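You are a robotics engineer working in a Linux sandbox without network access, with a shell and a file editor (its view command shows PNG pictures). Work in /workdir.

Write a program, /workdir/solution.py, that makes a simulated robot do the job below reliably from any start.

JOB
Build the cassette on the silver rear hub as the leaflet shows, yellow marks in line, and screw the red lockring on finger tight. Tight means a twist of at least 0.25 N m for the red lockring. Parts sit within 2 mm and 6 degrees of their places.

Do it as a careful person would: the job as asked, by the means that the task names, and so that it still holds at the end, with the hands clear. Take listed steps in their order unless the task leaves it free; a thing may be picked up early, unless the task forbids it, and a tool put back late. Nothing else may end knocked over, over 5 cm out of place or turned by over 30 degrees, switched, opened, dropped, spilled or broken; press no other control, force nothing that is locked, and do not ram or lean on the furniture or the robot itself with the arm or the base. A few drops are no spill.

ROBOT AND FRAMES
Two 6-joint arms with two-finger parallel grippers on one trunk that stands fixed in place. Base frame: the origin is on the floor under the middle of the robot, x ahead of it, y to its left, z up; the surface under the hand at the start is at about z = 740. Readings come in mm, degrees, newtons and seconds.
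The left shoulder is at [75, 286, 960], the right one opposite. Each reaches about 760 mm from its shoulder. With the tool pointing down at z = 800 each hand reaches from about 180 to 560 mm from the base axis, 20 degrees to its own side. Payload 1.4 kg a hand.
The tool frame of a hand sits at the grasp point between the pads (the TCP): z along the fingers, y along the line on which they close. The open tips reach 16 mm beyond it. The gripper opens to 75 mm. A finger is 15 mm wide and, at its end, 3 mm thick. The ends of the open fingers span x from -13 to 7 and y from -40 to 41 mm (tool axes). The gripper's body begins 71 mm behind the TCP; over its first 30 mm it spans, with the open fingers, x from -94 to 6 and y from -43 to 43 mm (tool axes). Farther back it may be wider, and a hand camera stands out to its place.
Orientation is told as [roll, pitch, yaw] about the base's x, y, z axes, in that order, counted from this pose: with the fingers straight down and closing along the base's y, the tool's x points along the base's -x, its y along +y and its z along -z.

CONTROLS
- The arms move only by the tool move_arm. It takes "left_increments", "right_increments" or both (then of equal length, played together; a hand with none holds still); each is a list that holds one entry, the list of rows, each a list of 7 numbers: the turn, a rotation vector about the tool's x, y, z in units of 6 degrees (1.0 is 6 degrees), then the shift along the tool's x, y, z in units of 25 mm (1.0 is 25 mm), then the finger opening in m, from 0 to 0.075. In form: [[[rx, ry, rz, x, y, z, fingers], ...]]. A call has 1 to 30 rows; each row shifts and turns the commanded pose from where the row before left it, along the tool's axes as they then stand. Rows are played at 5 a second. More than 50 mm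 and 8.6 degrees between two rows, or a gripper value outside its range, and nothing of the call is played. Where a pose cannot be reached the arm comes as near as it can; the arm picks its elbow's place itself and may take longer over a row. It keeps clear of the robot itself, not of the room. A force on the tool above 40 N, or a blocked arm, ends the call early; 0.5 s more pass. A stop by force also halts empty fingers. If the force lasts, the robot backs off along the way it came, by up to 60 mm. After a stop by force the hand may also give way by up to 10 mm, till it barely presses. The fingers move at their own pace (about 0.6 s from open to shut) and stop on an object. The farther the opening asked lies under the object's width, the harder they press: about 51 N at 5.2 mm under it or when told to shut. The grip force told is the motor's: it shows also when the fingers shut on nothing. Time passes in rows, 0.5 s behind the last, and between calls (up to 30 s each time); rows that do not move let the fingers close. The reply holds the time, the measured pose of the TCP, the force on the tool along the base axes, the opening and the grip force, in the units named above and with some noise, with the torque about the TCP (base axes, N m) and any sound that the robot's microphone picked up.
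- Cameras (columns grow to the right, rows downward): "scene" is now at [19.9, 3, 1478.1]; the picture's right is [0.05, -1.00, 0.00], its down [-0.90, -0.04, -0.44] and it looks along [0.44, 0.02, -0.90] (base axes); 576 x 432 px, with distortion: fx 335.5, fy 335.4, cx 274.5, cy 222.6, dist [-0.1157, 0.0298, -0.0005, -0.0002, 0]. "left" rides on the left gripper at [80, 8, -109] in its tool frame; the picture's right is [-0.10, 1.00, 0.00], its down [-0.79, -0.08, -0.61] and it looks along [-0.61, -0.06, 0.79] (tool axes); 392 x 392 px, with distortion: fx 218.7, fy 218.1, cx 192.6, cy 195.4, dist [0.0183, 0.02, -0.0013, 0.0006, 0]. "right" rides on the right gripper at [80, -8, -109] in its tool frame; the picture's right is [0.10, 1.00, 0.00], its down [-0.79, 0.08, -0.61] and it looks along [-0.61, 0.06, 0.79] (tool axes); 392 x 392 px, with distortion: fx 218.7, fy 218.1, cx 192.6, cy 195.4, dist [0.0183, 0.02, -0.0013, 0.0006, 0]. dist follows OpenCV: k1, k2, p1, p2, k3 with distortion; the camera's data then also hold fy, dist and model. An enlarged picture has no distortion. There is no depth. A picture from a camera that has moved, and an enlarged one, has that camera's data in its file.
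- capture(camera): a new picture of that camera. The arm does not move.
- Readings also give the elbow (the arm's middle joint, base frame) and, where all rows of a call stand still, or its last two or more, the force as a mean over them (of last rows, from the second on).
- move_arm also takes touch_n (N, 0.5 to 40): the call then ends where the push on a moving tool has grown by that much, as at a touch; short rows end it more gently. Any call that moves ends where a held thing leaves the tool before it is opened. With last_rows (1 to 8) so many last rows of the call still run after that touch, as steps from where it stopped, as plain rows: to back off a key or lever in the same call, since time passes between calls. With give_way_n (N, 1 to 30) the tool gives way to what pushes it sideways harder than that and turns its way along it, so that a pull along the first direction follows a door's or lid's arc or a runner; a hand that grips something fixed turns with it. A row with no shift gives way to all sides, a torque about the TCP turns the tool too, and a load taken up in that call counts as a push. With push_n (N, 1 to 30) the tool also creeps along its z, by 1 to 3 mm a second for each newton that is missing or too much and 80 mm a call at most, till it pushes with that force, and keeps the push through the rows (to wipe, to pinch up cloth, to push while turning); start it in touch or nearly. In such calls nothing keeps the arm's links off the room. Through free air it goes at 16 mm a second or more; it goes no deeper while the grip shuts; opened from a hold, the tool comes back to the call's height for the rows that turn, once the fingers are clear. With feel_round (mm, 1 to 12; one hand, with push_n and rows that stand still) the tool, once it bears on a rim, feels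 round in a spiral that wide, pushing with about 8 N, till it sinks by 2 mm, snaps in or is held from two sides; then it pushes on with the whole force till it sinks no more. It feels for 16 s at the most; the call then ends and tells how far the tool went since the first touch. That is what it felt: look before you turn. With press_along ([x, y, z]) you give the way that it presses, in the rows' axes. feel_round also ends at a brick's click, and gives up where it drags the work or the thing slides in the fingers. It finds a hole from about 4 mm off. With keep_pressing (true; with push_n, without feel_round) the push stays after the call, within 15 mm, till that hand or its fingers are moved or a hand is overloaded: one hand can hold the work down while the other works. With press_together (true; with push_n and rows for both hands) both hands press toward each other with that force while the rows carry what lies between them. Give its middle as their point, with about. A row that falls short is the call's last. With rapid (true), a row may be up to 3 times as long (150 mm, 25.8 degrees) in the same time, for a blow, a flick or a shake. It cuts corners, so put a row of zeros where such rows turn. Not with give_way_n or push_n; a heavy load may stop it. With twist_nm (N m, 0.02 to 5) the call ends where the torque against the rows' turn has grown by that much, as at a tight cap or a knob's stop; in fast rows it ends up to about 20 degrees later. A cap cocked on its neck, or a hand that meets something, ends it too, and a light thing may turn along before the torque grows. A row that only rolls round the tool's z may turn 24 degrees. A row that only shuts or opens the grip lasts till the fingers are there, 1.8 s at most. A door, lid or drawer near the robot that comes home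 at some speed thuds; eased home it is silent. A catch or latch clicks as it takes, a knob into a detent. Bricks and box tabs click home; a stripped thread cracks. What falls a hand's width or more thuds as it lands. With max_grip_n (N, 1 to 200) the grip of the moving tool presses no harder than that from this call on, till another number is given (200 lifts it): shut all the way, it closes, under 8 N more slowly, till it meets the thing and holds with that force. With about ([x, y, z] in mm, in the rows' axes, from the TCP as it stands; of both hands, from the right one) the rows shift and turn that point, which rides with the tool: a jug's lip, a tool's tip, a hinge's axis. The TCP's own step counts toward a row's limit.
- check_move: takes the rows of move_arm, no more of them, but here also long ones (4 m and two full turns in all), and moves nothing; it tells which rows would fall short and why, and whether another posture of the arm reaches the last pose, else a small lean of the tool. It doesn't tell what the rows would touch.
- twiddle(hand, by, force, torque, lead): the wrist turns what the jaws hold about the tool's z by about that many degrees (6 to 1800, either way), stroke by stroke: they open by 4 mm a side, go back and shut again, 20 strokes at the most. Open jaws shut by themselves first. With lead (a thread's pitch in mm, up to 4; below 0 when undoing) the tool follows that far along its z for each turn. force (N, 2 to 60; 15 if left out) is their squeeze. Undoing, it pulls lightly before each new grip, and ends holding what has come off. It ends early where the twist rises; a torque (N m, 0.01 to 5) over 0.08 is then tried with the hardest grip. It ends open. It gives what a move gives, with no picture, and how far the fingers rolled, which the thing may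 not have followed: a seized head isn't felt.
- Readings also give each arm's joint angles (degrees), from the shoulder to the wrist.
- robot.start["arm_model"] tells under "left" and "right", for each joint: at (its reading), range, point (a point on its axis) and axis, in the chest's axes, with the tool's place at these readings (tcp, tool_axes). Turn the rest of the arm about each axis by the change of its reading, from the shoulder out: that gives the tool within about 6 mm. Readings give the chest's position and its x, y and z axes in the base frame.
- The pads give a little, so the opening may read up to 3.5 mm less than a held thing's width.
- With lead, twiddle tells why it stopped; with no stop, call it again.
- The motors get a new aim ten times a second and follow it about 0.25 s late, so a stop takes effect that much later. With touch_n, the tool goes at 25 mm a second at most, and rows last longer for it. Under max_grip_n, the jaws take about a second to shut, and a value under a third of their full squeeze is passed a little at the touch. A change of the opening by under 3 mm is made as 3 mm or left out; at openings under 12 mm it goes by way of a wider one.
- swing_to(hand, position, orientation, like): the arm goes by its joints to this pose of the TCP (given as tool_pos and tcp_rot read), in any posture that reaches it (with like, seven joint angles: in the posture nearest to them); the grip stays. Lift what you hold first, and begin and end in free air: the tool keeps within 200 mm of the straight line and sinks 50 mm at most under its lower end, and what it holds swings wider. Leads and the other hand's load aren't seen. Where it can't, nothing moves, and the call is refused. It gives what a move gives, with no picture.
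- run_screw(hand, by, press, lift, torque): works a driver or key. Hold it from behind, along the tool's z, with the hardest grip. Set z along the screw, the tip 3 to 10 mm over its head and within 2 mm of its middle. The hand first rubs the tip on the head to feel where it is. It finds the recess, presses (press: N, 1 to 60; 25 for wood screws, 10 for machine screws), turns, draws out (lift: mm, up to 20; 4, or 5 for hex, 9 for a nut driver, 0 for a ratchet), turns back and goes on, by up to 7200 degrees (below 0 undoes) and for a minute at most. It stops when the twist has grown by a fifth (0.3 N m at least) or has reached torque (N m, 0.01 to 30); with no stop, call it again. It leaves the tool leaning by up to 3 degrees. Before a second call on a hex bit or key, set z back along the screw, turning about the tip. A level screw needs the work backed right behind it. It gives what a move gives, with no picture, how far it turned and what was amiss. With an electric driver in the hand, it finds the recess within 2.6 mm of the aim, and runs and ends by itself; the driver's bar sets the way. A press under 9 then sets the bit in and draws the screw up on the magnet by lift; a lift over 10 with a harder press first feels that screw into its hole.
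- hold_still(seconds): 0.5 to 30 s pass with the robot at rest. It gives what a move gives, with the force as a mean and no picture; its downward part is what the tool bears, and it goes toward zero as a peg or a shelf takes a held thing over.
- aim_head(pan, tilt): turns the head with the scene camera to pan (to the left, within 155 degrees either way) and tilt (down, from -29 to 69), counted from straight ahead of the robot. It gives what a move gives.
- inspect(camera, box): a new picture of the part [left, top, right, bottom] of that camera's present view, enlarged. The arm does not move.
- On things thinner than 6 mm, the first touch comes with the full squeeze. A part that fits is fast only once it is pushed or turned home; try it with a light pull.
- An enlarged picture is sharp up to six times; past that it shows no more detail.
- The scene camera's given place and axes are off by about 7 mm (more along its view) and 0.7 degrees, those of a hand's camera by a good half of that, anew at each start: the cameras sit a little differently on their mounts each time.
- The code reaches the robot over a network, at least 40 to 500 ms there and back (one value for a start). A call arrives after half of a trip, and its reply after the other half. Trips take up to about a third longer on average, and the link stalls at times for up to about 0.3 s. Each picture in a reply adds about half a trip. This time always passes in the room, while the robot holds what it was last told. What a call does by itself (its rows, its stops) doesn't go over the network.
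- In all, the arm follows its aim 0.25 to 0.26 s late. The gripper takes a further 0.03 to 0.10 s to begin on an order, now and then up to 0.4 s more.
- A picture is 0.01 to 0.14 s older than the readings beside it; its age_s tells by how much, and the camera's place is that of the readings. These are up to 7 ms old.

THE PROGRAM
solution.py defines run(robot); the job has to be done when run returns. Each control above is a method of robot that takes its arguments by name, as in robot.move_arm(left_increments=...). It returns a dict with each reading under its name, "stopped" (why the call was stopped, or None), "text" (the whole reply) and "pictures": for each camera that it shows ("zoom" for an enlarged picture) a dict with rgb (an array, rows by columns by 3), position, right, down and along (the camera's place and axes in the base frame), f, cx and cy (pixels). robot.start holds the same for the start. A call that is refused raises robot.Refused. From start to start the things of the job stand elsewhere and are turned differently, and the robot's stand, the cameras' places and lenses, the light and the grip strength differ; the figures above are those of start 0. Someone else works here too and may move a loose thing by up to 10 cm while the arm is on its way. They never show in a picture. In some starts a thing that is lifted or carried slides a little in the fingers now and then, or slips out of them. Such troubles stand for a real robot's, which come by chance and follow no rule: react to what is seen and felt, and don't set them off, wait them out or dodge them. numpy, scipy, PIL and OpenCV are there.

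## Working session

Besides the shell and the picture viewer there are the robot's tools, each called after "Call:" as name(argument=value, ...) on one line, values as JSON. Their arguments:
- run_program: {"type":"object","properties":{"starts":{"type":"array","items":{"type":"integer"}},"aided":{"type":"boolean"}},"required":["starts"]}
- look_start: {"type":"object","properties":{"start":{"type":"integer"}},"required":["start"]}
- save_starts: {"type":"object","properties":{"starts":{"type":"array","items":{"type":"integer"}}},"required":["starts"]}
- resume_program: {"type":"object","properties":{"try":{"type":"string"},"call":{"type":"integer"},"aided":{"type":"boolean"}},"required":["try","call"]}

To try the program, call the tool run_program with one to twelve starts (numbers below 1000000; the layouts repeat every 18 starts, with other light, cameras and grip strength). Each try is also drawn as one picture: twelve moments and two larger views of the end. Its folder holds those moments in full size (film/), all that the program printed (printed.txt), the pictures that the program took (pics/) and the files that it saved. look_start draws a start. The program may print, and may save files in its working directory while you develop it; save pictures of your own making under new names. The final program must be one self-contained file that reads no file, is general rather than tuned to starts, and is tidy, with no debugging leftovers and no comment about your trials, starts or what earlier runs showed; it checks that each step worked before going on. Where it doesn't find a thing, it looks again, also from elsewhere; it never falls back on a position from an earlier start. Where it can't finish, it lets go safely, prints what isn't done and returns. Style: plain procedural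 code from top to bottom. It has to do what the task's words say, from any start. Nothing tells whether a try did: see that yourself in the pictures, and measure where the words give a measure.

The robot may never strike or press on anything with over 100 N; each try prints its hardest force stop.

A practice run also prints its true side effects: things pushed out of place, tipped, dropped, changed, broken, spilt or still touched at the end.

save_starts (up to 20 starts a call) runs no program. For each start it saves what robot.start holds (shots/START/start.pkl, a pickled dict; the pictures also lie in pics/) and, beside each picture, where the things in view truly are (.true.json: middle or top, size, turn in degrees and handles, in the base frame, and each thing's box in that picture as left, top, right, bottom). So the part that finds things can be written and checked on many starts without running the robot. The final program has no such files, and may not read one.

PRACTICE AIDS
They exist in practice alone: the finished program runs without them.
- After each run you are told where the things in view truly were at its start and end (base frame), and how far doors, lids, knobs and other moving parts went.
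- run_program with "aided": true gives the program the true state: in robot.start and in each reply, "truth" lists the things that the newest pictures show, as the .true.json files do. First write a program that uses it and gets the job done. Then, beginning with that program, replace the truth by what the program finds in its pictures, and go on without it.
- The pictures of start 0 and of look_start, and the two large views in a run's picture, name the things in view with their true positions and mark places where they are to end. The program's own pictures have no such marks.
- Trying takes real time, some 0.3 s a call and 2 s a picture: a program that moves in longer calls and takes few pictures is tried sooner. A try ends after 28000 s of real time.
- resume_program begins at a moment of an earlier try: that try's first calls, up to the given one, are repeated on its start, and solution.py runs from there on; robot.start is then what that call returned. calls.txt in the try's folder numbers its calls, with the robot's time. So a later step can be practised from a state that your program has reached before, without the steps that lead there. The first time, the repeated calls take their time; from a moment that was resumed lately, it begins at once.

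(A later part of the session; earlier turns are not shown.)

```bash
cd /workdir && cat dev/src/60_travel* dev/src/70_grasps* dev/src/80_picking*
```

```text
# ---------------------------------------------------------------- ways through free air

SAFE_GAP = 18.0
ARMS_APART = 78.0
LEAFLET_STEPS = ((105, 50), (135, 120), (170, 260))


def obstacles(bench, except_for=None):
    """Upright posts (x, y, top, radius) for the board, the parts and their pedestals, the hub and the leaflet."""
    posts = [(0, 0, bench.floor, 5000), *DECK, *bench.posts]
    posts += [(*part.pose[0][:2], part.pose[0][2] + 2, radius_of(part.kind)) for part in bench.parts
              if part is not except_for]
    if bench.hub is None:
        return np.array(posts + [(0, 0, TABLE_HEIGHT + 170, 5000)], float)
    x, y, top = bench.hub[0]
    posts += [(x, y, top + AXLE_HEIGHT, 18), (x, y, top - FREEHUB_LENGTH, 45), (x, y, bench.floor + 15, 85)]
    posts += [(x, y, top + level, radius_of(kind)) for kind, level in stack_levels(bench.stack)]
    posts += [(x + behind + 5000, y, bench.floor + height, 5000) for behind, height in LEAFLET_STEPS]
    return np.array(posts, float)


def balls_of(hand, joints):
    """Balls for the arm and for what it holds."""
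    balls = arm_balls(hand, joints, hand.opening)
    if hand.held is None:
        return balls
    place, axes = compose(pose_of(hand, joints), hand.held.grip)
    rim = np.vstack([polar(radius_of(hand.held.kind) * f, np.arange(0, 360, 30), -3) for f in (0.4, 0.7, 1.0)])
    return np.vstack([balls, np.column_stack([rim @ axes.T + place, np.full(len(rim), 4.0)])])


def straight_way(side, postures):
    """Postures that lead the tool in straight lines through these ones."""
    poses = [pose_at(side, joints) for joints in postures]
    between_them = [pose for a, b in zip(poses, poses[1:]) for pose in line(a, b, 20, 6)]
    return np.array(postures[:1] + [joints_for(side, pose) for pose in between_them])


def paced(side, postures):
    """One posture for each row along the way through these ones, eased at both ends."""
    fine = np.vstack([postures[0]] + [np.linspace(a, b, 2 + int(np.abs(b - a).max() / 10))[1:]
                                      for a, b in zip(postures, postures[1:])])
    places = np.array([pose_at(side, joints)[0] for joints in fine])
    steps = np.maximum(np.abs(np.diff(fine, axis=0)).max(1) / 5, np.linalg.norm(np.diff(places, axis=0), axis=1) / 25)
    length = np.r_[0, np.cumsum(steps)]
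    shares = np.linspace(0, 1, 3 + int(length[-1]))[1:]
    marks = length[-1] * (shares - 0.06 * np.sin(2 * np.pi * shares))
    return np.column_stack([np.interp(marks, length, angles) for angles in fine.T])


def raised(side, joints, lift):
    return joints_for(side, shifted(pose_at(side, joints), max(lift, 0) * UP))


def plain_ways(side, start, end):
    """Ways from one posture to another, straight or over a higher stop, shortest first."""
    low, high = (pose_at(side, joints)[0][2] for joints in (start, end))
    stops = [[]] + [[raised(side, (start + end) / 2, lift)] for lift in (40, 80, 130)]
    for height in TABLE_HEIGHT + np.array([130, 175, 220]):
        up, down = raised(side, start, height - low), raised(side, end, height - high)
        stops += [[up], [down], [up, down]]
    ways = [[start] + way + [end] for way in stops]
    return sorted([paced(side, straight_way(side, way)) for way in ways] + [paced(side, way) for way in ways], key=len)


def roundabout_ways(side, start, end):
    """More and more roundabout ways from one posture to another."""
    random = np.random.default_rng(0)
    for spread in np.linspace(15, 70, 10):
        ways = [[start, raised(side, start, random.uniform(0, 120)), (start + end) / 2 + random.uniform(-spread, spread, 6),
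                 raised(side, end, random.uniform(0, 60)), end] for _ in range(30)]
        yield from sorted((paced(side, way) for way in ways), key=len)


def free_way(bench, hand, start, end):
    """Postures, one for each row, that keep the arm clear of the things and of the other arm.
    Where an end of the way is close to something, the gap has to grow from there, the faster the better."""
    other = bench.hands[OTHER[hand.name]]
    posts, other_arm = obstacles(bench), balls_of(other, joints_for(other.side, other.read))

    def gaps(joints):
        balls = balls_of(hand, joints)
        return np.array([gap_to_posts(balls, posts), gap_between(balls, other_arm) - ARMS_APART + SAFE_GAP])

    near_start, near_end = gaps(start) - 3, gaps(end) - 3
    least_room = min(2.0, room_of(start) - 0.5, room_of(end) - 0.5)
    plain = plain_ways(hand.side, start, end)
    for growth, ways in ((3.5, plain), (2.0, plain), (1.5, roundabout_ways(hand.side, start, end)), (0.3, plain)):
        for way in ways:
            grown = growth * np.arange(len(way))[:, None]
            needed = np.minimum(SAFE_GAP, np.minimum(near_start + grown, near_end + grown[::-1]))
            if all(room_of(joints) > least_room and (gaps(joints) > least).all() for joints, least in zip(way, needed)):
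                return way
    raise Trouble(f"there is no free way for the {hand.name} arm")


def travel(bench, hand, pose, opening=None):
    """Take the hand to a true pose through free air. The fingers open wider only once it is there."""
    opening = hand.opening if opening is None else opening
    hand.opening = min(hand.opening, opening)
    way = [pose_at(hand.side, joints) for joints in free_way(bench, hand, joints_for(hand.side, hand.aim), posture_for(hand, pose))]
    try:
        play(bench, hand, way + way[-1:] * 2, [hand.opening] * len(way) + [opening] * 2)
    finally:
        set_true_pose(hand, pose_of(hand, joints_for(hand.side, hand.read)))


def park(bench, hand):
    pose = np.array([270.0, 520.0 * hand.side, 990.0]), leaning(35 * hand.side, 10)
    if norm(true_pose(hand)[0] - pose[0]) > 40:
        travel(bench, hand, pose, hand.opening if hand.held else FULL_OPENING)
        settle(bench, hand, pose, trust=0.9)
# ---------------------------------------------------------------- choosing a grasp
# Parts that fit between the fingers are taken by the rim. The wider sprockets are pinched by
# their faces where they overhang the pedestal: the hand comes in pitched, to clear the board.

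TIP_DEPTH = {"spacer": 2.5, "lockring": -1.2, 11: 2.5, 13: 3.3, 15: 4.5, 17: 5.0}
PINCH_OPENING = 22.0


def is_pinched(kind):
    return 2 * radius_of(kind) > FULL_OPENING


def rim_grasp(kind, azimuth, lean):
    """The tool's pose in the part's frame, with the fingertips at the rim's lower edge."""
    height = TIP_DEPTH[kind] + rim_height_of(kind) / 2
    sin, cos = np.sin(np.radians(lean)), np.cos(np.radians(lean))
    inward = min(max(height, 3.0) / max(2 * sin * cos, 0.01), 5.5)
    contact = np.array([7 - inward * cos, 0, 16 - height / cos + inward * sin])
    axes = leaning(azimuth, lean)
    return -rim_height_of(kind) / 2 * UP - axes @ contact, axes


def pinch_depth(kind):
    return min(18.0, radius_of(kind) - 26)


def pinch_grasp(kind, azimuth, roll, skew, pitch):
    """The tool's pose in the part's frame, pitched about the middle of the pinch."""
    axes = leaning(azimuth, 90 - pitch) @ about("z", roll)
    middle = polar(pinch_depth(kind) / 2 - radius_of(kind), azimuth + skew, -0.9)
    return middle - axes @ [0, 0, 16 - pinch_depth(kind) / 2], axes


def opening_for(kind, take):
    """How wide the fingers come to the part: the upper one of a pitched hand has to clear its top face."""
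    if not is_pinched(kind):
        return min(FULL_OPENING, 2 * radius_of(kind) + 16)
    return max(PINCH_OPENING, (4.8 - pinch_depth(kind) * take[1][2, 2]) / norm(take[1][:2, 2]))


def grasps_of(kind):
    """Ways to take and to hold the part: the tool's poses in its frame, how it is tipped on the hub
    to give the wrist room, and the way out in the hub's frame once it is let go."""
    if not is_pinched(kind):
        for azimuth, lean in product(range(0, 360, 10), range(0, 46, 5)):
            hold = rim_grasp(kind, azimuth, lean)
            yield SimpleNamespace(hold=hold, takes=[(hold, 0.3 * lean)], tip=np.eye(3), way_out=45 * UP)
        return
    for azimuth, roll, skew, tip in product(range(0, 360, 5), (90, -90), (0, -25, 25, -45, 45), (0, 2, 4)):
        takes = ((pinch_grasp(kind, azimuth, roll, skew, pitch), 0.4 * (pitch - 22) + 0.1 * abs(skew) + tip)
                 for pitch in range(22, 53, 6))
        yield SimpleNamespace(hold=pinch_grasp(kind, azimuth, roll, skew, 0), takes=takes,
                              tip=turn(polar(tip, azimuth + 90)), way_out=polar(-34, azimuth + skew / 2))


def backward_of(pose):
    """The level direction in which a leaning or pitched hand draws back."""
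    along = pose[1][:, 2] - (pose[1][:, 0] if abs(pose[1][2, 1]) < 0.3 else 0)
    return -unit(along * [1, 1, 0])


def way_in(kind, pose):
    """Where the hand waits to look at the part, and its last stop before the pose for taking it."""
    back = backward_of(pose)
    if is_pinched(kind):
        return shifted(pose, 22 * UP + 32 * back), shifted(pose, 3 * UP + (pinch_depth(kind) + 6) * back)
    return shifted(pose, 35 * UP), shifted(pose, 12 * UP)


def release_height(bench, kind):
    """How low the part's underside is brought on the hub: the fingers have to stay clear of the stack."""
    if is_pinched(kind):
        return stack_top(bench.stack) + 7
    return stack_top(bench.stack) + (3.5 if kind == "spacer" else max(1.0, TIP_DEPTH[kind] - 2.5))


def postures_for(hand, poses):
    """The joint angles for all these poses and the least room that they leave, or None."""
    postures, least = [], np.inf
    for pose in poses:
        postures.append(posture_for(hand, pose))
        least = min(least, room_of(postures[-1]))
        if least < 3:
            return None
    return postures, least


def share_in_sight(hand, kind, joints, place, eye):
    """How much of a part that is held at place is not hidden from the eye by the arm that holds it."""
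    width = 2.0 if is_pinched(kind) else 2 * radius_of(kind)
    rim = place + polar(radius_of(kind) - 2, np.arange(0, 360, 20))
    by_arm = gap_to_sight(arm_balls(hand, joints, FULL_OPENING)[ARM], eye, place)
    return (1 - hidden_by_hand(pose_of(hand, joints), width, eye)(rim).mean()) * np.clip(0.5 + by_arm / 30, 0, 1)


def best_grasp(bench, hand, part, failed):
    """This hand's grasp that leaves the most room at the part and at the hub and is unlike a failed one, or None."""
    posts, eye = obstacles(bench, part), eye_of(bench, "scene")[0]
    opening = PINCH_OPENING if is_pinched(part.kind) else FULL_OPENING
    best = None
    for grasp in grasps_of(part.kind):
        at_hub = compose((bench.hub[0], bench.hub[1] @ grasp.tip), grasp.hold)
        lowest = shifted(at_hub, release_height(bench, part.kind) * UP)
        placing = postures_for(hand, [at_hub, shifted(at_hub, 35 * UP), lowest, shifted(lowest, bench.hub[1] @ grasp.way_out)])
        for take, cost in grasp.takes if placing else []:
            at_part = compose(part.pose, take)
            taking = postures_for(hand, [at_part, *way_in(part.kind, at_part), shifted(at_part, 60 * UP)])
            if not taking:
                continue
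            postures = placing[0] + taking[0]
            gap = min(gap_to_posts(arm_balls(hand, joints, opening)[BODY], posts) for joints in postures[2:7])
            sight = share_in_sight(hand, part.kind, postures[0], bench.hub[0], eye)
            room = min(placing[1], taking[1])
            again = failed is not None and norm(difference(take, failed.take)[3:]) < 9
            score = 14 * np.log(min(room, 16)) + 2 * min(gap, 6) + 10 * sight - cost - 10 * again
            if gap > 1 and (best is None or score > best.score):
                best = SimpleNamespace(hand=hand, take=take, hold=grasp.hold, tip=grasp.tip, way_out=grasp.way_out,
                                       postures=postures, score=score)
                best.info = np.array([room, gap, sight])  # note
    return best


def plan_grasp(bench, part, failed=None):
    """A grasp for the hand on the part's side of the hub, or else for the other one."""
    for hand in sorted(bench.hands.values(), key=lambda hand: hand.side * (bench.hub[0][1] - part.pose[0][1])):
        grasp = best_grasp(bench, hand, part, failed)
        if grasp:
            return grasp
    raise Trouble(f"neither hand can bring the {name_of(part.kind)} to the hub")


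def watch_poses(hand, target):
    """Poses from which the hand's camera sees the target from the side, clear of its own fingers."""
    for azimuth, elevation, distance, roll in product(range(50, 131, 20), (30, 42, 54), (230, 290, 360), range(0, 360, 30)):
        back = polar(np.cos(np.radians(elevation)), azimuth * hand.side, np.sin(np.radians(elevation)))
        right = unit(np.cross(UP, back))
        axes = np.column_stack([right, np.cross(-back, right), -back]) @ about("z", roll) @ about("x", -18)
        yield compose((target + distance * back, axes), inverse(hand.mount)), 0.12 * abs(azimuth - 85) + 0.03 * distance


def go_and_watch(bench, hand, postures):
    """Take this hand to where it sees the hub while the other one goes through these postures."""
    posts, eye, hub = obstacles(bench), eye_of(bench, "scene")[0], bench.hub[0]
    workers = [arm_balls(bench.hands[OTHER[hand.name]], joints, FULL_OPENING) for joints in postures]
    choices = []
    for pose, cost in watch_poses(hand, hub):
        joints = posture_for(hand, pose)
        room = room_of(joints)
        if room > 8:
            balls = arm_balls(hand, joints, FULL_OPENING)
            gap = min(gap_to_posts(balls, posts), gap_between(balls, np.vstack(workers)) - ARMS_APART + 25)
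            sight = min(gap_to_sight(workers[0][BODY], compose(pose, hand.mount)[0], hub),
                        gap_to_sight(balls, eye, hub) - 30)
            there = norm(difference(pose, true_pose(hand))) < 30
            score = 0.5 * min(room, 16) + 0.3 * min(gap, 50) + 0.4 * min(sight, 40) - cost + 3 * there
            if gap > 25:
                choices.append((score, pose, there))
    if not choices:
        raise Trouble(f"the {hand.name} hand finds no place to watch the hub from")
    _, pose, there = max(choices, key=lambda choice: choice[0])
    if not there:
        travel(bench, hand, pose, FULL_OPENING)
# ---------------------------------------------------------------- picking a part up

EMPTY_WIDTH = 0.25


def sight_part(bench, hand, part, span):
    """Look at a lying part with the hand's camera and correct the hand's true pose by it.
    A turn that is too large to be the hand's error is the part's own."""
    view = look(bench, hand.name, part.pose[0], radius_of(part.kind) + span + 4)
    seen, share = fit_part([view], part.kind, part.pose, *leeway(span))
    if span > 10 or share < GOOD_SHARE:
        seen, share = fit_part([view], part.kind, part.pose, *leeway(span), CLEAR_MARK)
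    note("sight", view, [(part_outline(part.kind), seen)], share, difference(seen, part.pose))
    if share < SURE_SHARE:
        raise Trouble(f"the {name_of(part.kind)} is not where it was")
    spin = heading(relative(part.pose, seen)[1])
    if abs(spin) > 1 + span / 4:
        part.pose = part.pose[0], part.pose[1] @ about("z", spin)
    take_bearings(hand, seen, part.pose, span)


def close_in(bench, hand, part, target, tolerance):
    """Settle at a pose beside the part, and correct it till the hand's camera agrees."""
    for attempt in range(14):
        settle(bench, hand, target)
        sight_part(bench, hand, part, 4)
        note("close_in", difference(target, true_pose(hand)))
        if (np.abs(target[0] - true_pose(hand)[0]) < np.multiply(tolerance, 1 + attempt / 20)).all():
            return
    raise Trouble(f"the {hand.name} hand doesn't come to rest at the {name_of(part.kind)}")


def take_by_rim(bench, hand, part, target):
    """Shut the fingers on the part's rim, coming in level if it barely fits between them. Gives its pose in the hand."""
    if hand.opening - 2 * radius_of(part.kind) < 8:
        beside = shifted(target, 18 * backward_of(target))
        close_in(bench, hand, part, shifted(beside, 12 * UP), 3.0)
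        close_in(bench, hand, part, beside, 1.2)
    else:
        close_in(bench, hand, part, way_in(part.kind, target)[1], 3.0)
    close_in(bench, hand, part, target, [1.5, 1.5, 0.7])
    place, axes = relative(true_pose(hand), part.pose)
    play(bench, hand, [], 0.0, rest=5, max_grip_n=200)
    return place * [1, 0, 1], axes


def pinching(part, target, opening):
    """The hand's poses and openings that tip a sprocket up to the fingers' pitch and shut on it before it slides."""
    back, pitch = backward_of(target), np.degrees(np.arcsin(-target[1][2, 2]))
    lever = target[0] + target[1][:, 2] * (16 - pinch_depth(part.kind) / 2) - (part.pose[0] - 20 * back - 2 * UP)
    angles = np.linspace(0, pitch, int(pitch / 4) + 1)
    poses = [shifted(target, turn(np.cross(back, UP) * angle) @ lever - lever + 2 * UP) for angle in angles]
    return poses, np.interp(angles, [0, 15, 19], [opening, 10, 0])


def take_by_faces(bench, hand, part, target):
    close_in(bench, hand, part, way_in(part.kind, target)[1], 2.0)
    close_in(bench, hand, part, shifted(target, UP), 1.5)
    poses, openings = pinching(part, target, hand.opening)
    play(bench, hand, [reading_for(hand, pose) for pose in poses], openings, rest=4, max_grip_n=200)


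def is_gripping(hand, kind):
    """Whether the shut fingers stand as far apart as this part holds them."""
    return EMPTY_WIDTH < hand.width < 3 if is_pinched(kind) else abs(hand.width + 2.3 - 2 * radius_of(kind)) < 3


def back_off(bench, hand, part, target):
    """Open the fingers and draw them away from a part on its pedestal, by the way they came."""
    opening = opening_for(part.kind, relative(part.pose, target))
    if is_pinched(part.kind) and hand.opening == 0:
        poses, openings = pinching(part, target, opening)
        play(bench, hand, [reading_for(hand, pose) for pose in poses[::-1]], openings[::-1])
    play(bench, hand, [], opening, rest=3)
    for pose in way_in(part.kind, target)[::-1]:
        if norm(pose[0] - target[0]) > norm(true_pose(hand)[0] - target[0]):
            glide(bench, hand, pose)


def pick(bench, part, grasp):
    """Take the part off its pedestal and lift it."""
    hand, target, grip = grasp.hand, compose(part.pose, grasp.take), inverse(grasp.hold)
    try:
        settle(bench, hand, way_in(part.kind, target)[0], trust=0.8)
        sight_part(bench, hand, part, 6)
        if is_pinched(part.kind):
            take_by_faces(bench, hand, part, target)
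        else:
            grip = take_by_rim(bench, hand, part, target)
        note("gripped", hand.width)
        if not is_gripping(hand, part.kind):
            raise Trouble(f"the fingers missed the {name_of(part.kind)}")
    except Trouble:
        back_off(bench, hand, part, target)
        raise
    hand.held = SimpleNamespace(kind=part.kind, grip=grip, grasp=grasp, part=part, target=target, first_grip=grip)
    bench.parts = [other for other in bench.parts if other is not part]
    bench.posts.append((*part.pose[0][:2], bench.floor + 25, 21.5))
    play(bench, hand, [shifted(hand.aim, lift * UP) for lift in (3, 7, 12, 20, 30, 40)], rest=1)
    note("picked", hand.width, hand.force)
    if not is_gripping(hand, part.kind):
        raise Trouble(f"the {name_of(part.kind)} slipped out of the fingers")


def put_back(bench, hand):
    """Set the held part down on its pedestal."""
    held = hand.held
    target = shifted(held.target, held.target[1] @ (held.first_grip[0] - held.grip[0]))
    lifted = pinching(held.part, target, 0)[0][-1] if is_pinched(held.kind) else target
    travel(bench, hand, shifted(lifted, 40 * UP))
    for height in (10, 5):
        settle(bench, hand, shifted(lifted, height * UP))
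    glide(bench, hand, lifted)
    hand.held = None
    back_off(bench, hand, held.part, target)
```

```bash
cd /workdir && cat dev/src/85_placing* dev/src/88_lockring* dev/src/90_job*
```

```text
# ---------------------------------------------------------------- putting a part on the hub

HELD_SHARE = 0.33
STRADDLE = 39.0


def look_at_hub(bench, camera, span):
    """A view of the hub, in which the part that is being put on hides what lies behind it."""
    view = look(bench, camera, bench.hub[0] - 14 * UP, (62 if bench.stack else 45) + span)
    parts = [(hand.held.kind, compose(true_pose(hand), hand.held.grip)) for hand in bench.hands.values() if hand.held]
    parts += [(bench.loose.kind, bench.loose.pose)] if bench.loose else []
    tests = [view["hidden"]] + [hidden_by_part(kind, pose, view["pose"][0]) for kind, pose in parts]
    return {**view, "hidden": lambda points: np.any([test(points) for test in tests], axis=0)}


def sight_hub(bench):
    """Fit the hub anew in the scene camera."""
    outline = hub_outline(bench.stack)
    view = look_at_hub(bench, "scene", 0)
    pose, share = locate([view], outline, bench.hub, [3, 3, 3, 0.3, 0.3, 3], 6)
    note("hub scene", view, [(outline, pose)], share, difference(pose, bench.hub))
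    if share < SURE_SHARE:
        raise Trouble("the hub is not where it was")
    bench.hub = pose


def bearings_from_hub(bench, hand, span):
    """Look at the hub with the hand's camera and correct the hand's true pose by it. Gives the view."""
    outline = hub_outline(bench.stack)
    view = look_at_hub(bench, hand.name, span)
    seen, share = locate([view], outline, bench.hub, *leeway(span), spin=min(span / 4, 5))
    note("hub hand", view, [(outline, seen)], share, difference(seen, bench.hub))
    if share < HELD_SHARE:
        raise Trouble(f"the {hand.name} hand's camera can't make out the hub")
    take_bearings(hand, seen, bench.hub, span)
    eye = eye_of(bench, hand.name)
    return {**view, "pose": eye, "hidden": hidden_by_hands(bench, eye[0])}


def watch_hub(bench, hand, postures):
    """Bring this hand's camera to bear on the hub, out of the way of the other arm's postures."""
    go_and_watch(bench, hand, postures)
    sight_hub(bench)
    bearings_from_hub(bench, hand, 20 if hand.sightings else 50)
    bearings_from_hub(bench, hand, 4)


def settle_by_hub(bench, hand, target, tolerance):
    """Settle at a pose beside the hub, and correct it till the hand's camera agrees."""
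    for _ in range(8):
        settle(bench, hand, target)
        bearings_from_hub(bench, hand, 4)
        if (np.abs(target[0] - true_pose(hand)[0]) < tolerance).all():
            return


def sight_held(bench, hand, span):
    """Find the held part near the hub, and so its place in the hand."""
    kind = hand.held.kind
    views = [] if is_pinched(kind) else [bearings_from_hub(bench, hand, span)]
    guess = compose(true_pose(hand), hand.held.grip)
    views += [look(bench, camera, guess[0], radius_of(kind) + span + 8) for camera in ("scene", OTHER[hand.name])]
    seen, share = fit_part(views, kind, guess, *leeway(span), CLEAR_MARK if span > 10 else None)
    note("held", views, [(part_outline(kind), seen)], share, difference(seen, guess))
    if share < HELD_SHARE or not is_gripping(hand, kind):
        raise Trouble(f"the {name_of(kind)} can't be made out in the hand")
    hand.held.grip = relative(true_pose(hand), seen)
    note("on hub", *held_on_hub(bench, hand))


def over_hub(bench, hand, height, yaw=0.0):
    """The tool's pose that holds the part in line with the hub, its underside this high over the freehub."""
    part = (height + height_of(hand.held.kind)) * UP, hand.held.grasp.tip @ about("z", yaw)
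    return compose(compose(bench.hub, part), inverse(hand.held.grip))


def held_on_hub(bench, hand):
    """Where the held part's underside is in the hub's frame, and how far it is turned out of line."""
    place, axes = relative(bench.hub, compose(true_pose(hand), hand.held.grip))
    return place - height_of(hand.held.kind) * axes[:, 2], turn_vector(hand.held.grasp.tip.T @ axes)


def line_up(bench, hand):
    """Bring the held part in line with the hub, just over the freehub."""
    for _ in range(6):
        settle(bench, hand, over_hub(bench, hand, 3))
        sight_held(bench, hand, 3)
        place, rotation = held_on_hub(bench, hand)
        if norm(place[:2]) < 0.9 and norm(rotation[:2]) < 1.5 and (abs(rotation[2]) < 0.7 or hand.held.kind not in SPROCKETS):
            return


def lower(bench, hand, start, end, step=0.6, circling=0.0, twisting=0.0, aside=(0, 0, 0)):
    """Lower the held part with a tremble, circling and twisting that much, with the aim that far aside.
    Gives the place it has got to in the hub's frame."""
    def aim_at(height, yaw=0.0, shift=0.0):
        return reading_for(hand, shifted(over_hub(bench, hand, height, yaw), bench.hub[1] @ aside + shift))

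    heights = np.linspace(start, end, max(int(abs(start - end) / step), 18 if circling else 6))
    aims = [aim_at(height, twisting * np.sin(0.7 * row), polar(circling, 47 * row)) for row, height in enumerate(heights)]
    play(bench, hand, trembling(hand, aims + [aim_at(end)] * 4, [1.4] * len(aims) + [1.2, 1.0, 0.8, 0]))
    note("lower", end, *held_on_hub(bench, hand), hand.force)
    return held_on_hub(bench, hand)[0]


def slide_on(bench, hand):
    """Work the held part onto the splines and down to where it can be let go. Tells whether it went on.
    A part that bears on the freehub's rim skates aside as the arm gives, so the aim is set against that."""
    goal = release_height(bench, hand.held.kind)
    entered = max(goal, -2.4)
    place, aside = lower(bench, hand, 3, -8), np.zeros(3)
    for circling, twisting in ((1.0, 1.0), (1.5, 1.5), (2.5, 2.5)):
        if place[2] > entered:
            aside -= place * [1, 1, 0]
            place = lower(bench, hand, -8, -8, circling=circling, twisting=twisting, aside=aside)
    if place[2] < entered and goal < -6:
        lower(bench, hand, -8, min(goal - 0.5, -8), 1.2)
    elif aside.any():
        glide(bench, hand, over_hub(bench, hand, -8))
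    sight_held(bench, hand, 3)
    place, _ = held_on_hub(bench, hand)
    return place[2] < -1.9 and norm(place[:2]) < 1.6


def let_go(bench, hand, way_out):
    """Open the fingers and draw them away from the part. Under a pinched one they have only the room that the stack leaves."""
    kind = hand.held.kind
    bench.loose, hand.held = SimpleNamespace(kind=kind, pose=compose(true_pose(hand), hand.held.grip)), None
    opening = min(FULL_OPENING, 2 * radius_of(kind) + 12)
    play(bench, hand, [], (8.0 if bench.stack else PINCH_OPENING) if is_pinched(kind) else opening, rest=3)
    aims = [shifted(hand.aim, share * way_out) for share in np.linspace(0.15, 1, 10) ** 1.5]
    play(bench, hand, trembling(hand, aims, np.linspace(1.3, 0, 10)), rest=1)


def sight_on_hub(bench, kind, cameras):
    """Find a part that has been let go on the freehub. Tells whether it lies flat on the stack."""
    level = stack_top(bench.stack) + height_of(kind)
    views = [look(bench, camera, bench.hub[0] + (level + 3) * UP, radius_of(kind) + 16) for camera in cameras]
    fits = []
    for rise in np.arange(0, 3 - level, 3.0).tolist() or [0]:
        outline = on_hub_outline(kind, level + rise)
        for tip in [np.zeros(3), *polar(9, np.arange(0, 360, 45))]:
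            guess = compose(bench.hub, ((level + rise) * UP, turn(tip)))
            fits.append(refine(views, outline, guess, [1, 1, 4, 4, 4, 3]))
        if max(share for _, share in fits) > 0.7:
            break
    seen, share = max(fits, key=lambda fit: fit[1])
    place, axes = relative(bench.hub, seen)
    note("seated", views, [(outline, seen)], share, place - level * UP, turn_vector(axes))
    if share < HELD_SHARE:
        raise Trouble(f"the {name_of(kind)} can't be made out on the hub")
    bench.loose = SimpleNamespace(kind=kind, pose=seen)
    return abs(place[2] - level) < 1.8 and tilt_of(axes) < 3


def press_flat(bench, hand, part):
    """Press a part that has stuck on the splines down onto the stack, with a fingertip on each side of the freehub."""
    def straddling(axes, height):
        return bench.hub[0] + height * UP - axes @ [7, 0, 16], axes

    posts, choices = obstacles(bench), []
    high, seat = relative(bench.hub, part.pose)[0][2] + 4, stack_top(bench.stack) + height_of(part.kind)
    for azimuth, lean in product(range(0, 360, 10), range(5, 46, 5)):
        axes = leaning(azimuth, lean)
        found = postures_for(hand, [straddling(axes, height) for height in (seat, seat - 20, 30)])
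        if found and gap_to_posts(arm_balls(hand, found[0][0], STRADDLE)[BODY], posts) > 8:
            choices.append((100 * abs(axes[:, 1] @ part.pose[1][:, 2]) + 0.5 * min(found[1], 12) - 0.1 * lean, axes, found[0]))
    if not choices:
        raise Trouble(f"the {hand.name} hand can't press the {name_of(part.kind)} down")
    _, axes, postures = max(choices, key=lambda choice: choice[0])
    watch_hub(bench, bench.hands[OTHER[hand.name]], postures)
    travel(bench, hand, straddling(axes, 30), STRADDLE)
    bearings_from_hub(bench, hand, 12)
    settle_by_hub(bench, hand, straddling(axes, max(high + 6, 4)), 1.5)
    heights = np.r_[np.arange(max(high + 6, 4), seat - 20, -2.0), np.full(6, seat - 20)]
    play(bench, hand, trembling(hand, [reading_for(hand, straddling(axes, height)) for height in heights], 1.2))
    glide(bench, hand, straddling(axes, 30))


def see_seated(bench, hand, kind):
    """See that the part lies flat on the stack, and press it down where it doesn't."""
    for presses_left in (3, 2, 1, 0):
        if sight_on_hub(bench, kind, ("scene", OTHER[hand.name])):
            return
        if presses_left:
            press_flat(bench, hand, bench.loose)
    raise Trouble(f"the {name_of(kind)} doesn't lie flat on the stack")


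def carry_to_hub(bench, hand):
    travel(bench, hand, over_hub(bench, hand, 36))
    sight_held(bench, hand, 20)
    heights = (19, release_height(bench, hand.held.kind))
    if min(room_of(posture_for(hand, over_hub(bench, hand, height))) for height in heights) < -2:
        raise Trouble(f"the {name_of(hand.held.kind)} sits too far askew in the fingers")
    settle(bench, hand, over_hub(bench, hand, 19), trust=0.8)
    sight_held(bench, hand, 4)


def put_on_splines(bench, hand):
    """Slide the held sprocket or spacer onto the freehub and let it go."""
    for _ in range(3):
        line_up(bench, hand)
        if slide_on(bench, hand):
            return let_go(bench, hand, bench.hub[1] @ hand.held.grasp.way_out)
    raise Trouble(f"the {name_of(hand.held.kind)} doesn't go onto the splines")
# ---------------------------------------------------------------- screwing the lockring on
# The arms can't stand upright over the hub, so a leaning hand turns the ring in strokes round the hub's axis.

THREAD_PITCH = 1.0
TIGHTENING_TWIST = 0.6
STROKE_STEP = 5
STROKE_OPENING = 58.0
SEATED_RING_TOP = stack_top(LEAFLET_ORDER[:-1]) + rim_height_of("lockring")


def start_thread(bench, hand):
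    """Set the held lockring on the freehub and turn it in under a light push, as far as the arm allows."""
    line_up(bench, hand)
    lower(bench, hand, 3, -3)
    aims = []
    for angle in range(4, 61, 4):
        pose = over_hub(bench, hand, -3, -angle)
        if room_of(posture_for(hand, pose)) < 5:
            break
        aims.append(reading_for(hand, pose))
    play(bench, hand, aims, rest=1, twist_nm=TIGHTENING_TWIST)
    sight_held(bench, hand, 3)
    place, rotation = held_on_hub(bench, hand)
    if norm(place[:2]) > 1.6 or place[2] > 4 or norm(rotation[:2]) > 4:
        raise Trouble("the lockring doesn't sit on its thread")
    let_go(bench, hand, 45 * UP)


def ring_grasp(bench, top, azimuth, lean):
    return compose((bench.hub[0] + top * bench.hub[1][:, 2], np.eye(3)), rim_grasp("lockring", azimuth, lean))


def plan_strokes(bench):
    """The hand, its lean and its azimuths, clockwise, for a long stroke that has room."""
    posts, plans = obstacles(bench), []
    for hand, lean in product(bench.hands.values(), range(10, 46, 5)):
        azimuths, rooms = list(range(180, -180, -STROKE_STEP)), []
        for azimuth in azimuths:
            joints = posture_for(hand, ring_grasp(bench, SEATED_RING_TOP + 5, azimuth, lean))
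            free = gap_to_posts(arm_balls(hand, joints, STROKE_OPENING)[BODY], posts) > 15
            rooms.append(room_of(joints) * free)
        for first, count in product(range(len(azimuths) - 26), range(6, 27)):
            if min(rooms[first:first + count]) > 5:
                score = count + 0.5 * min(rooms[first], 16) - 0.15 * lean
                plans.append((score, hand, lean, azimuths[first:first + count]))
    if not plans:
        raise Trouble("neither hand has room to turn the lockring")
    return max(plans, key=lambda plan: plan[0])[1:]


def sight_ring(bench, hand, span):
    """Correct the hand's true pose by the cassette, and give the height of the lockring's top over the freehub."""
    view, outline = bearings_from_hub(bench, hand, span), part_outline("lockring")
    guesses = [compose(bench.hub, ((SEATED_RING_TOP + rise) * UP, np.eye(3))) for rise in range(0, 9, 2)]
    seen, share = max((refine([view], outline, guess, [0.5, 0.5, 3, 0.5, 0.5, 0.5]) for guess in guesses), key=lambda fit: fit[1])
    note("ring", view, [(outline, seen)], share, relative(bench.hub, seen)[0])
    if share < SURE_SHARE:
        raise Trouble("the lockring can't be made out on the hub")
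    return relative(bench.hub, seen)[0][2]


def stroke(bench, hand, top, lean, azimuths):
    """Take hold of the ring, turn it, and swing back. Gives how far it turned, and whether the twist stopped it."""
    spare = np.clip(top - SEATED_RING_TOP, 0, 3) / 2
    start = ring_grasp(bench, top - spare, azimuths[0], lean)
    settle_by_hub(bench, hand, start, [2.0, 2.0, 0.9 + spare])
    play(bench, hand, [], 0.0, rest=3, max_grip_n=200)
    reached, resisted = 0, False
    note("ring grip", hand.width, true_pose(hand)[0] - start[0])
    correction = joints_for(hand.side, reading_for(hand, start)) - posture_for(hand, start)

    def aim_at(azimuth, rise):
        return pose_at(hand.side, posture_for(hand, ring_grasp(bench, top - spare + rise, azimuth, lean)) + correction)

    if is_gripping(hand, "lockring"):
        sinking = [aim_at(azimuth, THREAD_PITCH * (azimuth - azimuths[0]) / 360 - 0.5) for azimuth in azimuths[1:]]
        with suppress(Trouble):
            resisted = play(bench, hand, sinking, twist_nm=TIGHTENING_TWIST) and is_gripping(hand, "lockring")
        reached = int(np.argmin([norm(turn_vector(aim_at(a, 0)[1].T @ hand.read[1])) for a in azimuths]))
        note("stroke", reached * STROKE_STEP, resisted, hand.width, hand.force, hand.torque * 100)
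    play(bench, hand, [hand.aim] * 3 + [aim_at(azimuth, 4) for azimuth in azimuths[reached::-1]], STROKE_OPENING)
    return reached * STROKE_STEP, resisted


def screw_down(bench):
    """Turn the lockring till it is down on the cassette and two strokes running have met the tightening twist."""
    hand, lean, azimuths = plan_strokes(bench)
    note("strokes", hand.name, lean, azimuths[0], azimuths[-1])
    top = stack_top(LEAFLET_ORDER) + 1
    park(bench, bench.hands[OTHER[hand.name]])
    travel(bench, hand, ring_grasp(bench, top + 30, azimuths[0], lean), STROKE_OPENING)
    top = sight_ring(bench, hand, 15)
    glide(bench, hand, ring_grasp(bench, top + 8, azimuths[0], lean))
    top = lowest = sight_ring(bench, hand, 4)
    idle = stops = 0
    while idle < 10:
        turned_by, resisted = stroke(bench, hand, top, lean, azimuths)
        top = sight_ring(bench, hand, 4)
        stops = stops + 1 if resisted and top < SEATED_RING_TOP + 1.2 else 0
        if stops >= 2 and turned_by < 30:
            glide(bench, hand, shifted(true_pose(hand), 40 * UP))
            return
        idle, lowest = (0, top) if top < lowest - 0.6 else (idle + 1, lowest)
    raise Trouble("the lockring doesn't draw down tight")
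# ---------------------------------------------------------------- the job

HEAD_POSES = ((0, 62), (-14, 56), (14, 56))
TRIES = 5


def holding_hand(bench):
    return next((hand for hand in bench.hands.values() if hand.held), None)


def stand_back(bench):
    """Take both hands, with what they still hold, out of the scene camera's way."""
    for hand in sorted(bench.hands.values(), key=lambda hand: norm(hand.read[0] - (bench.hub or hand.read)[0])):
        if hand.held and hand.width < EMPTY_WIDTH:
            let_go(bench, hand, 10 * UP)
        if hand.held and norm(held_on_hub(bench, hand)[0][:2]) < 30:
            lower(bench, hand, min(held_on_hub(bench, hand)[0][2], 10), 15, 2.0)
            glide(bench, hand, over_hub(bench, hand, 35))
        with suppress(Trouble):
            park(bench, hand)
    for hand in bench.hands.values():
        park(bench, hand)


def survey(bench):
    """Find the hub and the parts that aren't on it or in a hand, turning the head if any is missing."""
    kinds, parts = LEAFLET_ORDER[len(bench.stack) + bool(holding_hand(bench)):], None
    for pan, tilt in HEAD_POSES:
        aim_head(bench, pan, tilt)
        plan = plan_view(bench)
        hub = find_hub(bench, plan)
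        if hub:
            bench.hub = hub
            parts = find_parts(bench, plan, kinds)
            if len(parts) + bool(bench.loose) >= len(kinds):
                break
    if parts is None:
        raise Trouble("the hub can't be found")
    if len(parts) == len(kinds):
        bench.loose = None
    levels = [part.pose[0][2] for part in parts if part.kind in SPROCKETS]
    if not bench.stack and levels:
        bench.floor = np.median(levels) - 22
    bench.parts = parts
    for part in parts:
        if part.kind not in SPROCKETS:
            part.pose = part.pose[0], about("z", heading(bench.hub[1]))
    note("survey", len(parts), bench.hub[0], heading(bench.hub[1]), bench.floor)


def fetch(bench, kind):
    """Pick up the nearest part of this kind, planning anew if the hand's camera sees it turned otherwise."""
    parts = [part for part in bench.parts if part.kind == kind]
    if not parts:
        raise Trouble(f"the {name_of(kind)} can't be found")
    part, failed = min(parts, key=lambda part: norm(part.pose[0] - bench.hub[0])), bench.grasp
    for _ in range(3):
        bench.grasp, planned = plan_grasp(bench, part, failed), part.pose
        hand, take = bench.grasp.hand, bench.grasp.take
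        note("PART", kind, hand.name, bench.grasp.info, tilt_of(bench.grasp.tip))
        watch_hub(bench, bench.hands[OTHER[hand.name]], bench.grasp.postures)
        travel(bench, hand, shifted(way_in(kind, compose(part.pose, take))[0], 15 * UP), opening_for(kind, take))
        sight_part(bench, hand, part, 22)
        if part.pose is planned:
            break
    pick(bench, part, bench.grasp)


def put_on(bench, kind):
    """Take up the step for this part where it stands: fetch it, put it on the hub and see it seated."""
    if holding_hand(bench) or bench.loose:
        watch_hub(bench, bench.hands[OTHER[bench.grasp.hand.name]], bench.grasp.postures[:4])
    else:
        fetch(bench, kind)
    hand = bench.grasp.hand
    if hand.held:
        carry_to_hub(bench, hand)
        (start_thread if kind == "lockring" else put_on_splines)(bench, hand)
    if kind != "lockring":
        see_seated(bench, hand, kind)
    bench.stack.append(kind)
    bench.grasp = bench.loose = None


def work_through(bench):
    """Do the leaflet's steps in their order. After any trouble stand back, look again and go on from there."""
    failures = 0
    while True:
        checkpoint(bench, f"{len(bench.stack)}_{failures}")  # note
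        try:
            if failures or bench.hub is None:
                stand_back(bench)
                if failures > 1 and holding_hand(bench):
                    put_back(bench, holding_hand(bench))
                    stand_back(bench)
                survey(bench)
            for hand in bench.hands.values():
                if not hand.sightings:
                    other = bench.hands[OTHER[hand.name]]
                    watch_hub(bench, hand, [joints_for(other.side, other.read)])
            if len(bench.stack) == len(LEAFLET_ORDER):
                return screw_down(bench)
            put_on(bench, LEAFLET_ORDER[len(bench.stack)])
            failures = 0
        except (Trouble, bench.robot.Refused) as trouble:
            failures += 1
            note("TROUBLE", trouble)
            truth(bench, "")  # note
            if failures == TRIES:
                raise
            print(f"Looking again, because {trouble}.")


def run(robot):
    bench = new_bench(robot)
    try:
        stand_back(bench)
        for hand in bench.hands.values():
            calibrate_camera(bench, hand)
        work_through(bench)
        print("The cassette is built and the lockring is tight.")
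    except (Trouble, robot.Refused) as trouble:
        undone = [f"putting on the {name_of(kind)}" for kind in LEAFLET_ORDER[len(bench.stack):]]
        print(f"Stopped, because {trouble}. Not done: {', '.join(undone + ['tightening the lockring'])}.")
    with suppress(Trouble, robot.Refused):
        stand_back(bench)
        if holding_hand(bench):
            put_back(bench, holding_hand(bench))
            stand_back(bench)
```

```bash
cd /workdir && cat dev/harness.py dev/steps.py dev/full.py dev/res.py dev/log.sh dev/around.sh dev/ed.py dev/t10.py dev/t11.py; ls runs | tail -20
```

```text
import pickle,time,base64,zlib,os
np.set_printoptions(precision=1,suppress=True,linewidth=200)
DEV=SimpleNamespace(n=0,calls=0,clock=0,save=True,log=open('log.txt','w'),texts=open('texts.txt','w'))
def fmt(v):
    return f'{v:.2f}' if isinstance(v,(float,np.floating)) else str(v)
def note(tag,*a):
    if a and isinstance(a[0],(dict,list)):
        views,items=a[:2]; a=a[2:]; name=tag
        for view in views if isinstance(views,list) else [views]:
            DEV.n+=1; tag=f'{name} #{DEV.n}'
            os.makedirs('fit',exist_ok=True)
            im=((view['image']/255.)**.7*255).astype(np.uint8); im=cv2.resize(im,None,fx=1.5,fy=1.5,interpolation=cv2.INTER_CUBIC)
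            for outline,pose in items:
                P,u,n,w=projected_edges(view,outline,pose)
                if len(P):
                    o,s=nearest_edges(view,u,n,1.5)
                    for p,b,c in zip(u,o,s): cv2.circle(im,tuple(int(round((v+.5)*12-4)) for v in p),7,(0,255,0) if abs(b)<.8 and c>.3 else (255,0,0),-1,cv2.LINE_AA,3)
            cv2.putText(im,tag,(5,18),0,.6,(255,255,0),2); cv2.imwrite(f'fit_{DEV.n:03d}.jpg',im[...,::-1])
            pickle.dump(({k:v for k,v in view.items() if k not in('image','edge maps','hidden')},view['image'].astype(np.uint8),[p for _,p in items]),open(f'fit_{DEV.n:03d}.pkl','wb'))
    print(f'[{DEV.calls} {DEV.clock:.0f}s]',tag,*map(fmt,a),file=DEV.log,flush=True)
class Counting:
    def __init__(s,r): s.r=r; s.start=r.start; s.Refused=r.Refused
    def __getattr__(s,k):
        def f(**kw):
            r=getattr(s.r,k)(**kw); DEV.calls+=1; DEV.clock=r.get('clock',DEV.clock); DEV.last=r
            if r.get('stopped'): note('STOPPED',r['stopped'])
            if k=='move_arm':
                t=r['text']; i=t.find('clock'); h=' '.join(t[:i].split())
                j=[l for l in t[i:].split('\n') if l.strip() and not l.startswith(('clock','left_','right_','chest','head'))]
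                print(DEV.calls,h,j,file=DEV.texts,flush=True)
            return r
        return f
def checkpoint(bench,name,**extra):
    robot,bench.robot=bench.robot,None; L=bench.lenses
    bench.lenses={k:{**v,'image':np.zeros(v['image'].shape,np.uint8)} for k,v in L.items()}
    open(f'cp_{name}.txt','w').write(base64.b64encode(zlib.compress(pickle.dumps((bench,extra,DEV.calls)))).decode())
    bench.robot,bench.lenses=robot,L; note('CHECKPOINT',name,DEV.calls)
def restore(robot):
    bench,extra,DEV.calls=pickle.loads(zlib.decompress(base64.b64decode(STATE))); bench.robot=Counting(robot)
    bench.stack=[k[0] if isinstance(k,tuple) else k for k in bench.stack]
    for k in ('loose','grasp'): bench.__dict__.setdefault(k,None)
    return bench,SimpleNamespace(**extra)
def snap(bench,cam,centre,radius,tag='snap'):
    note(tag,look(bench,cam,centre,radius),[])
_stp=learn_true_pose
def learn_true_pose(hand,pose):
    _stp(hand,pose)
    with open('pairs.txt','a') as f: print(hand.side,int(hand.held is not None),DEV.calls,*np.r_[hand.read[0],turn_vector(hand.read[1]),pose[0],turn_vector(pose[1])].round(3),file=f)
def truth(bench,*names):
    r=bench.robot.capture(camera='scene')
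    for t in r.get('truth',[]):
        if any(n in str(t.get('name',t)) for n in names): note('TRUTH',str({k:v for k,v in t.items() if k not in('box','size','handles')}))
_nb=new_bench
def new_bench(robot): return _nb(Counting(robot))
TRIES=4
def run(robot):
    bench,x=restore(robot)
    try: work_through(bench); print('done')
    except Trouble as t: print('Not finished',t)
    stand_back(bench)
#!/bin/bash
# log.sh run [pattern to drop]
R=$(ls -d /workdir/runs/$1* | head -1); cat $R/log.txt | grep -Ev "${2:-zzzz}" | sed 's/  */ /g;s/\[ /[/g;s/ \]/]/g'; tail -2 $R/printed.txt
#!/bin/bash
# around.sh run pattern before after
/workdir/dev/log.sh $1 'found|TRUTH|hub scene' | grep -B${3:-12} -A${4:-3} -E "${2:-TROUBLE}" | cut -c1-130
def sub(p,a,b):
    p='/workdir/dev/'+p; s=open(p).read(); assert s.count(a)==1,(p,s.count(a),a); open(p,'w').write(s.replace(a,b))
def redef(p,name,new):
    import re
    p='/workdir/dev/'+p; s=open(p).read()
    m=re.search(r'^def '+name+r'\(.*?(?=^\S|\Z)',s.replace('\ndef '+name+'(','\ndef '+name+'('),re.S|re.M) if 0 else None
    i=s.index('def '+name+'(') if s.startswith('def '+name+'(') else s.index('\ndef '+name+'(')+1
    m=re.compile(r'\n(?=[^\s])').search(s,i); j=m.start()+1 if m else len(s)
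    tail='\n\n\n' if m else '\n'
    open(p,'w').write(s[:i]+(new.strip('\n')+tail if new.strip() else '')+s[j:])
exec(open('dev/dv.py').read())
b=loadcp(sys.argv[1],sys.argv[2]); kind=LEAFLET_ORDER[len(b.stack)]
def play(bench,hand,aims,*a,**k):
    posts=obstacles(bench)
    print(hand.name,'hub',bench.hub[0],'aim-read',difference(hand.aim,hand.read),'true-model',difference(true_pose(hand),pose_of(hand,joints_for(hand.side,hand.read))))
    for aim in [hand.aim]+aims[:int(sys.argv[3])]:
        j=joints_for(hand.side,aim); B=balls_of(hand,j); g=[gap_to_posts(B[i:i+1],posts) for i in range(len(B))]; i=int(np.argmin(g))
        p=pose_of(hand,j); print(j.round(0),'tcp',(p[0]-bench.hub[0]).round(0),'z',p[1][:,2].round(1),'gap',round(g[i],1),i,(B[i,:3]-bench.hub[0]).round(0))
    raise SystemExit
b.robot=None
if len(sys.argv)>4: stand_back(b)
parts=[p for p in b.parts if p.kind==kind]; part=min(parts,key=lambda part:norm(part.pose[0]-b.hub[0])); g=plan_grasp(b,part)
go_and_watch(b,b.hands[OTHER[g.hand.name]],g.postures)
exec(open('dev/dv.py').read())
b=loadcp(sys.argv[1],sys.argv[2]); L,R=b.hands.values()
for h in (L,R):
    j=joints_for(h.side,h.read); print(h.name,j,h.read[0],h.read[1][:,2],'offs',h.offsets,h.base,h.opening); print(np.array(arm_at(h.side,j)[1]))
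A,B=[balls_at(h.side,joints_for(h.side,h.read),h.opening) for h in (L,R)]
D=np.linalg.norm(A[:,None,:3]-B[:,:3],axis=2)-A[:,3:]-B[:,3]
for k in np.argsort(D,axis=None)[:4]:
    i,j=np.unravel_index(k,D.shape); print(i,j,D[i,j].round(1),A[i],B[j])
A,B=[balls_of(h,joints_for(h.side,h.read)) for h in (L,R)]; print('with offsets',gap_between(A,B), 'deck', gap_to_posts(balls_at(1,joints_for(1,L.read),L.opening),DECK))
034_start40
034_start41
034_start42
034_start43
034_start44
034_start45
034_start46
034_start47
035_start48
035_start49
035_start50
035_start51
035_start52
035_start53
035_start54
035_start56
035_start57
035_start58
035_start59
035_start67
```

```bash
cd /workdir && cat dev/dv.py; for s in 48 49 50 51 52 53 54 56 57 58 59 67; do echo "== $s"; grep -E "TROUBLE" runs/035_start$s/log.txt | cut -c1-140; done
```

```text
import sys,glob,json,pickle,time
sys.path.insert(0,'/workdir/dev')
for f in sorted(glob.glob('/workdir/dev/src/*.py')): exec(compile(open(f).read(),f,'exec'))
from plot import panel,grid
from PIL import Image
np.set_printoptions(precision=2,suppress=True,linewidth=180)
def loadpic(f):
    p=json.load(open(f.replace('.png','.json')))
    p={k:(np.array(v) if isinstance(v,list) else v) for k,v in p.items()}
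    p['rgb']=np.array(Image.open(f).convert('RGB')); return p
def loadview(f):
    p=loadpic(f); return make_view(p,camera_pose(p))
def overlay(view,items,sc=1.5,gam=.7,rad=6):
    im=cv2.resize(((view['image']/255.)**gam*255).astype(np.uint8),None,fx=sc,fy=sc,interpolation=cv2.INTER_CUBIC)
    for outline,pose in items:
        P,u,n,w=projected_edges(view,outline,pose)
        if not len(P): continue
        o,s=nearest_edges(view,u,n,1.5)
        for a,b,c in zip(u,o,s):
            cv2.circle(im,tuple(int(round((v+.5)*sc*8-4)) for v in a),rad,(0,255,0) if abs(b)<.8 and c>.3 else (255,0,0),-1,cv2.LINE_AA,3)
    return im
def fit_shape(views,poses,make,th,free,slack,reaches=(3,2,1.5,1.5)):
    """alternate: linearised joint fit of shape and poses"""
    th=dict(th); poses=list(poses)
    for reach in reaches:
        rows=[];nv=len(views);nf=len(free)
        for j,(v,p) in enumerate(zip(views,poses)):
            eye=(v['pose'][0]-p[0])@p[1]; E=make(th)(eye)
            X=E[:,:3]@p[1].T+p[0]; u=project(v,X); t=project(v,X+.01*E[:,3:6]@p[1].T)-u; n=unit(t[:,::-1]*[1,-1]+1e-12)
            ok=in_picture(v,u,3)&(E[:,6]>0)
            o,s=nearest_edges(v,u,n,reach)
            pull=np.column_stack([((project(v,X+d)-u)*n).sum(1)*100 for d in np.eye(3)*.01])
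            J=np.zeros((len(X),nf+6*nv)); J[:,nf+6*j:nf+6*j+6]=np.c_[pull,np.radians(np.cross(X-p[0],pull))]
            for k,key in enumerate(free):
                t2=dict(th);t2[key]+=1e-6; E2=make(t2)(eye)
                J[:,k]=(((E2[:,:3]-E[:,:3])@p[1].T)*pull).sum(1)*1e6
            rows.append(np.c_[J,o,s*E[:,6]][ok])
        A=np.vstack(rows);J,o,w=A[:,:-2],A[:,-2],A[:,-1];x=np.zeros(J.shape[1])
        K=np.diag(np.r_[np.ones(nf)*.3,np.tile(1/np.array(slack,float)**2,nv)])
        for sp in np.geomspace(reach,.4,8):
            W=J.T*(w/(1+((o-J@x)/sp)**2)**1.5); x=np.linalg.solve(W@J+K,W@o)
        for k,key in enumerate(free): th[key]=float(th[key]+x[k])
        poses=[(p[0]+x[nf+6*j:][:3],turn(x[nf+6*j+3:][:3])@p[1]) for j,p in enumerate(poses)]
    print({k:round(v,2) for k,v in th.items()},'share',round(float((w*(abs(o-J@x)<.8)).sum()/w.sum()),2))
    return th,poses
def loadfit(run,n):
    R=sorted(glob.glob(f'/workdir/runs/{run}*'))[0]
    v,im,poses=pickle.load(open(f'{R}/fit_{n:03d}.pkl','rb')); v['image']=im.astype(np.float32); v['hidden']=None; return v,poses[0] if poses else None
def loadcp(run,name):
    import zlib,base64
    R=sorted(glob.glob(f'/workdir/runs/{run}*'))[0]
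    return pickle.loads(zlib.decompress(base64.b64decode(open(f'{R}/cp_{name}.txt').read())))[0]
def note(*a): pass
== 48
== 49
[144 230s] TROUBLE there is no free way for the left arm
== 50
== 51
== 52
[735 1453s] TROUBLE the right arm was stopped in row 3 (right hand): the held thing left the tool; the commanded pose is now the measured on
== 53
[897 1777s] TROUBLE the lockring doesn't draw down tight
[938 1845s] TROUBLE the left arm was stopped in row 3 (left hand): the held thing left the tool; the commanded pose is now the measured one
[1033 2006s] TROUBLE the lockring doesn't draw down tight
[1147 2209s] TROUBLE the lockring doesn't draw down tight
== 54
== 56
[153 266s] TROUBLE the 24-tooth sprocket is not where it was
[261 310s] TROUBLE the 24-tooth sprocket can't be found
[358 346s] TROUBLE the 24-tooth sprocket can't be found
[458 381s] TROUBLE the 24-tooth sprocket can't be found
== 57
[130 246s] TROUBLE there is no free way for the left arm
== 58
[160 293s] TROUBLE there is no free way for the left arm
[229 354s] TROUBLE there is no free way for the left arm
[353 445s] TROUBLE the 24-tooth sprocket can't be found
[466 511s] TROUBLE the 24-tooth sprocket can't be found
== 59
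== 67
[134 226s] TROUBLE there is no free way for the left arm
[246 405s] TROUBLE the 21-tooth sprocket sits too far askew in the fingers
[248 408s] TROUBLE the left arm was short of its aim
[250 408s] TROUBLE the left arm was short of its aim
[252 409s] TROUBLE the left arm was short of its aim
```

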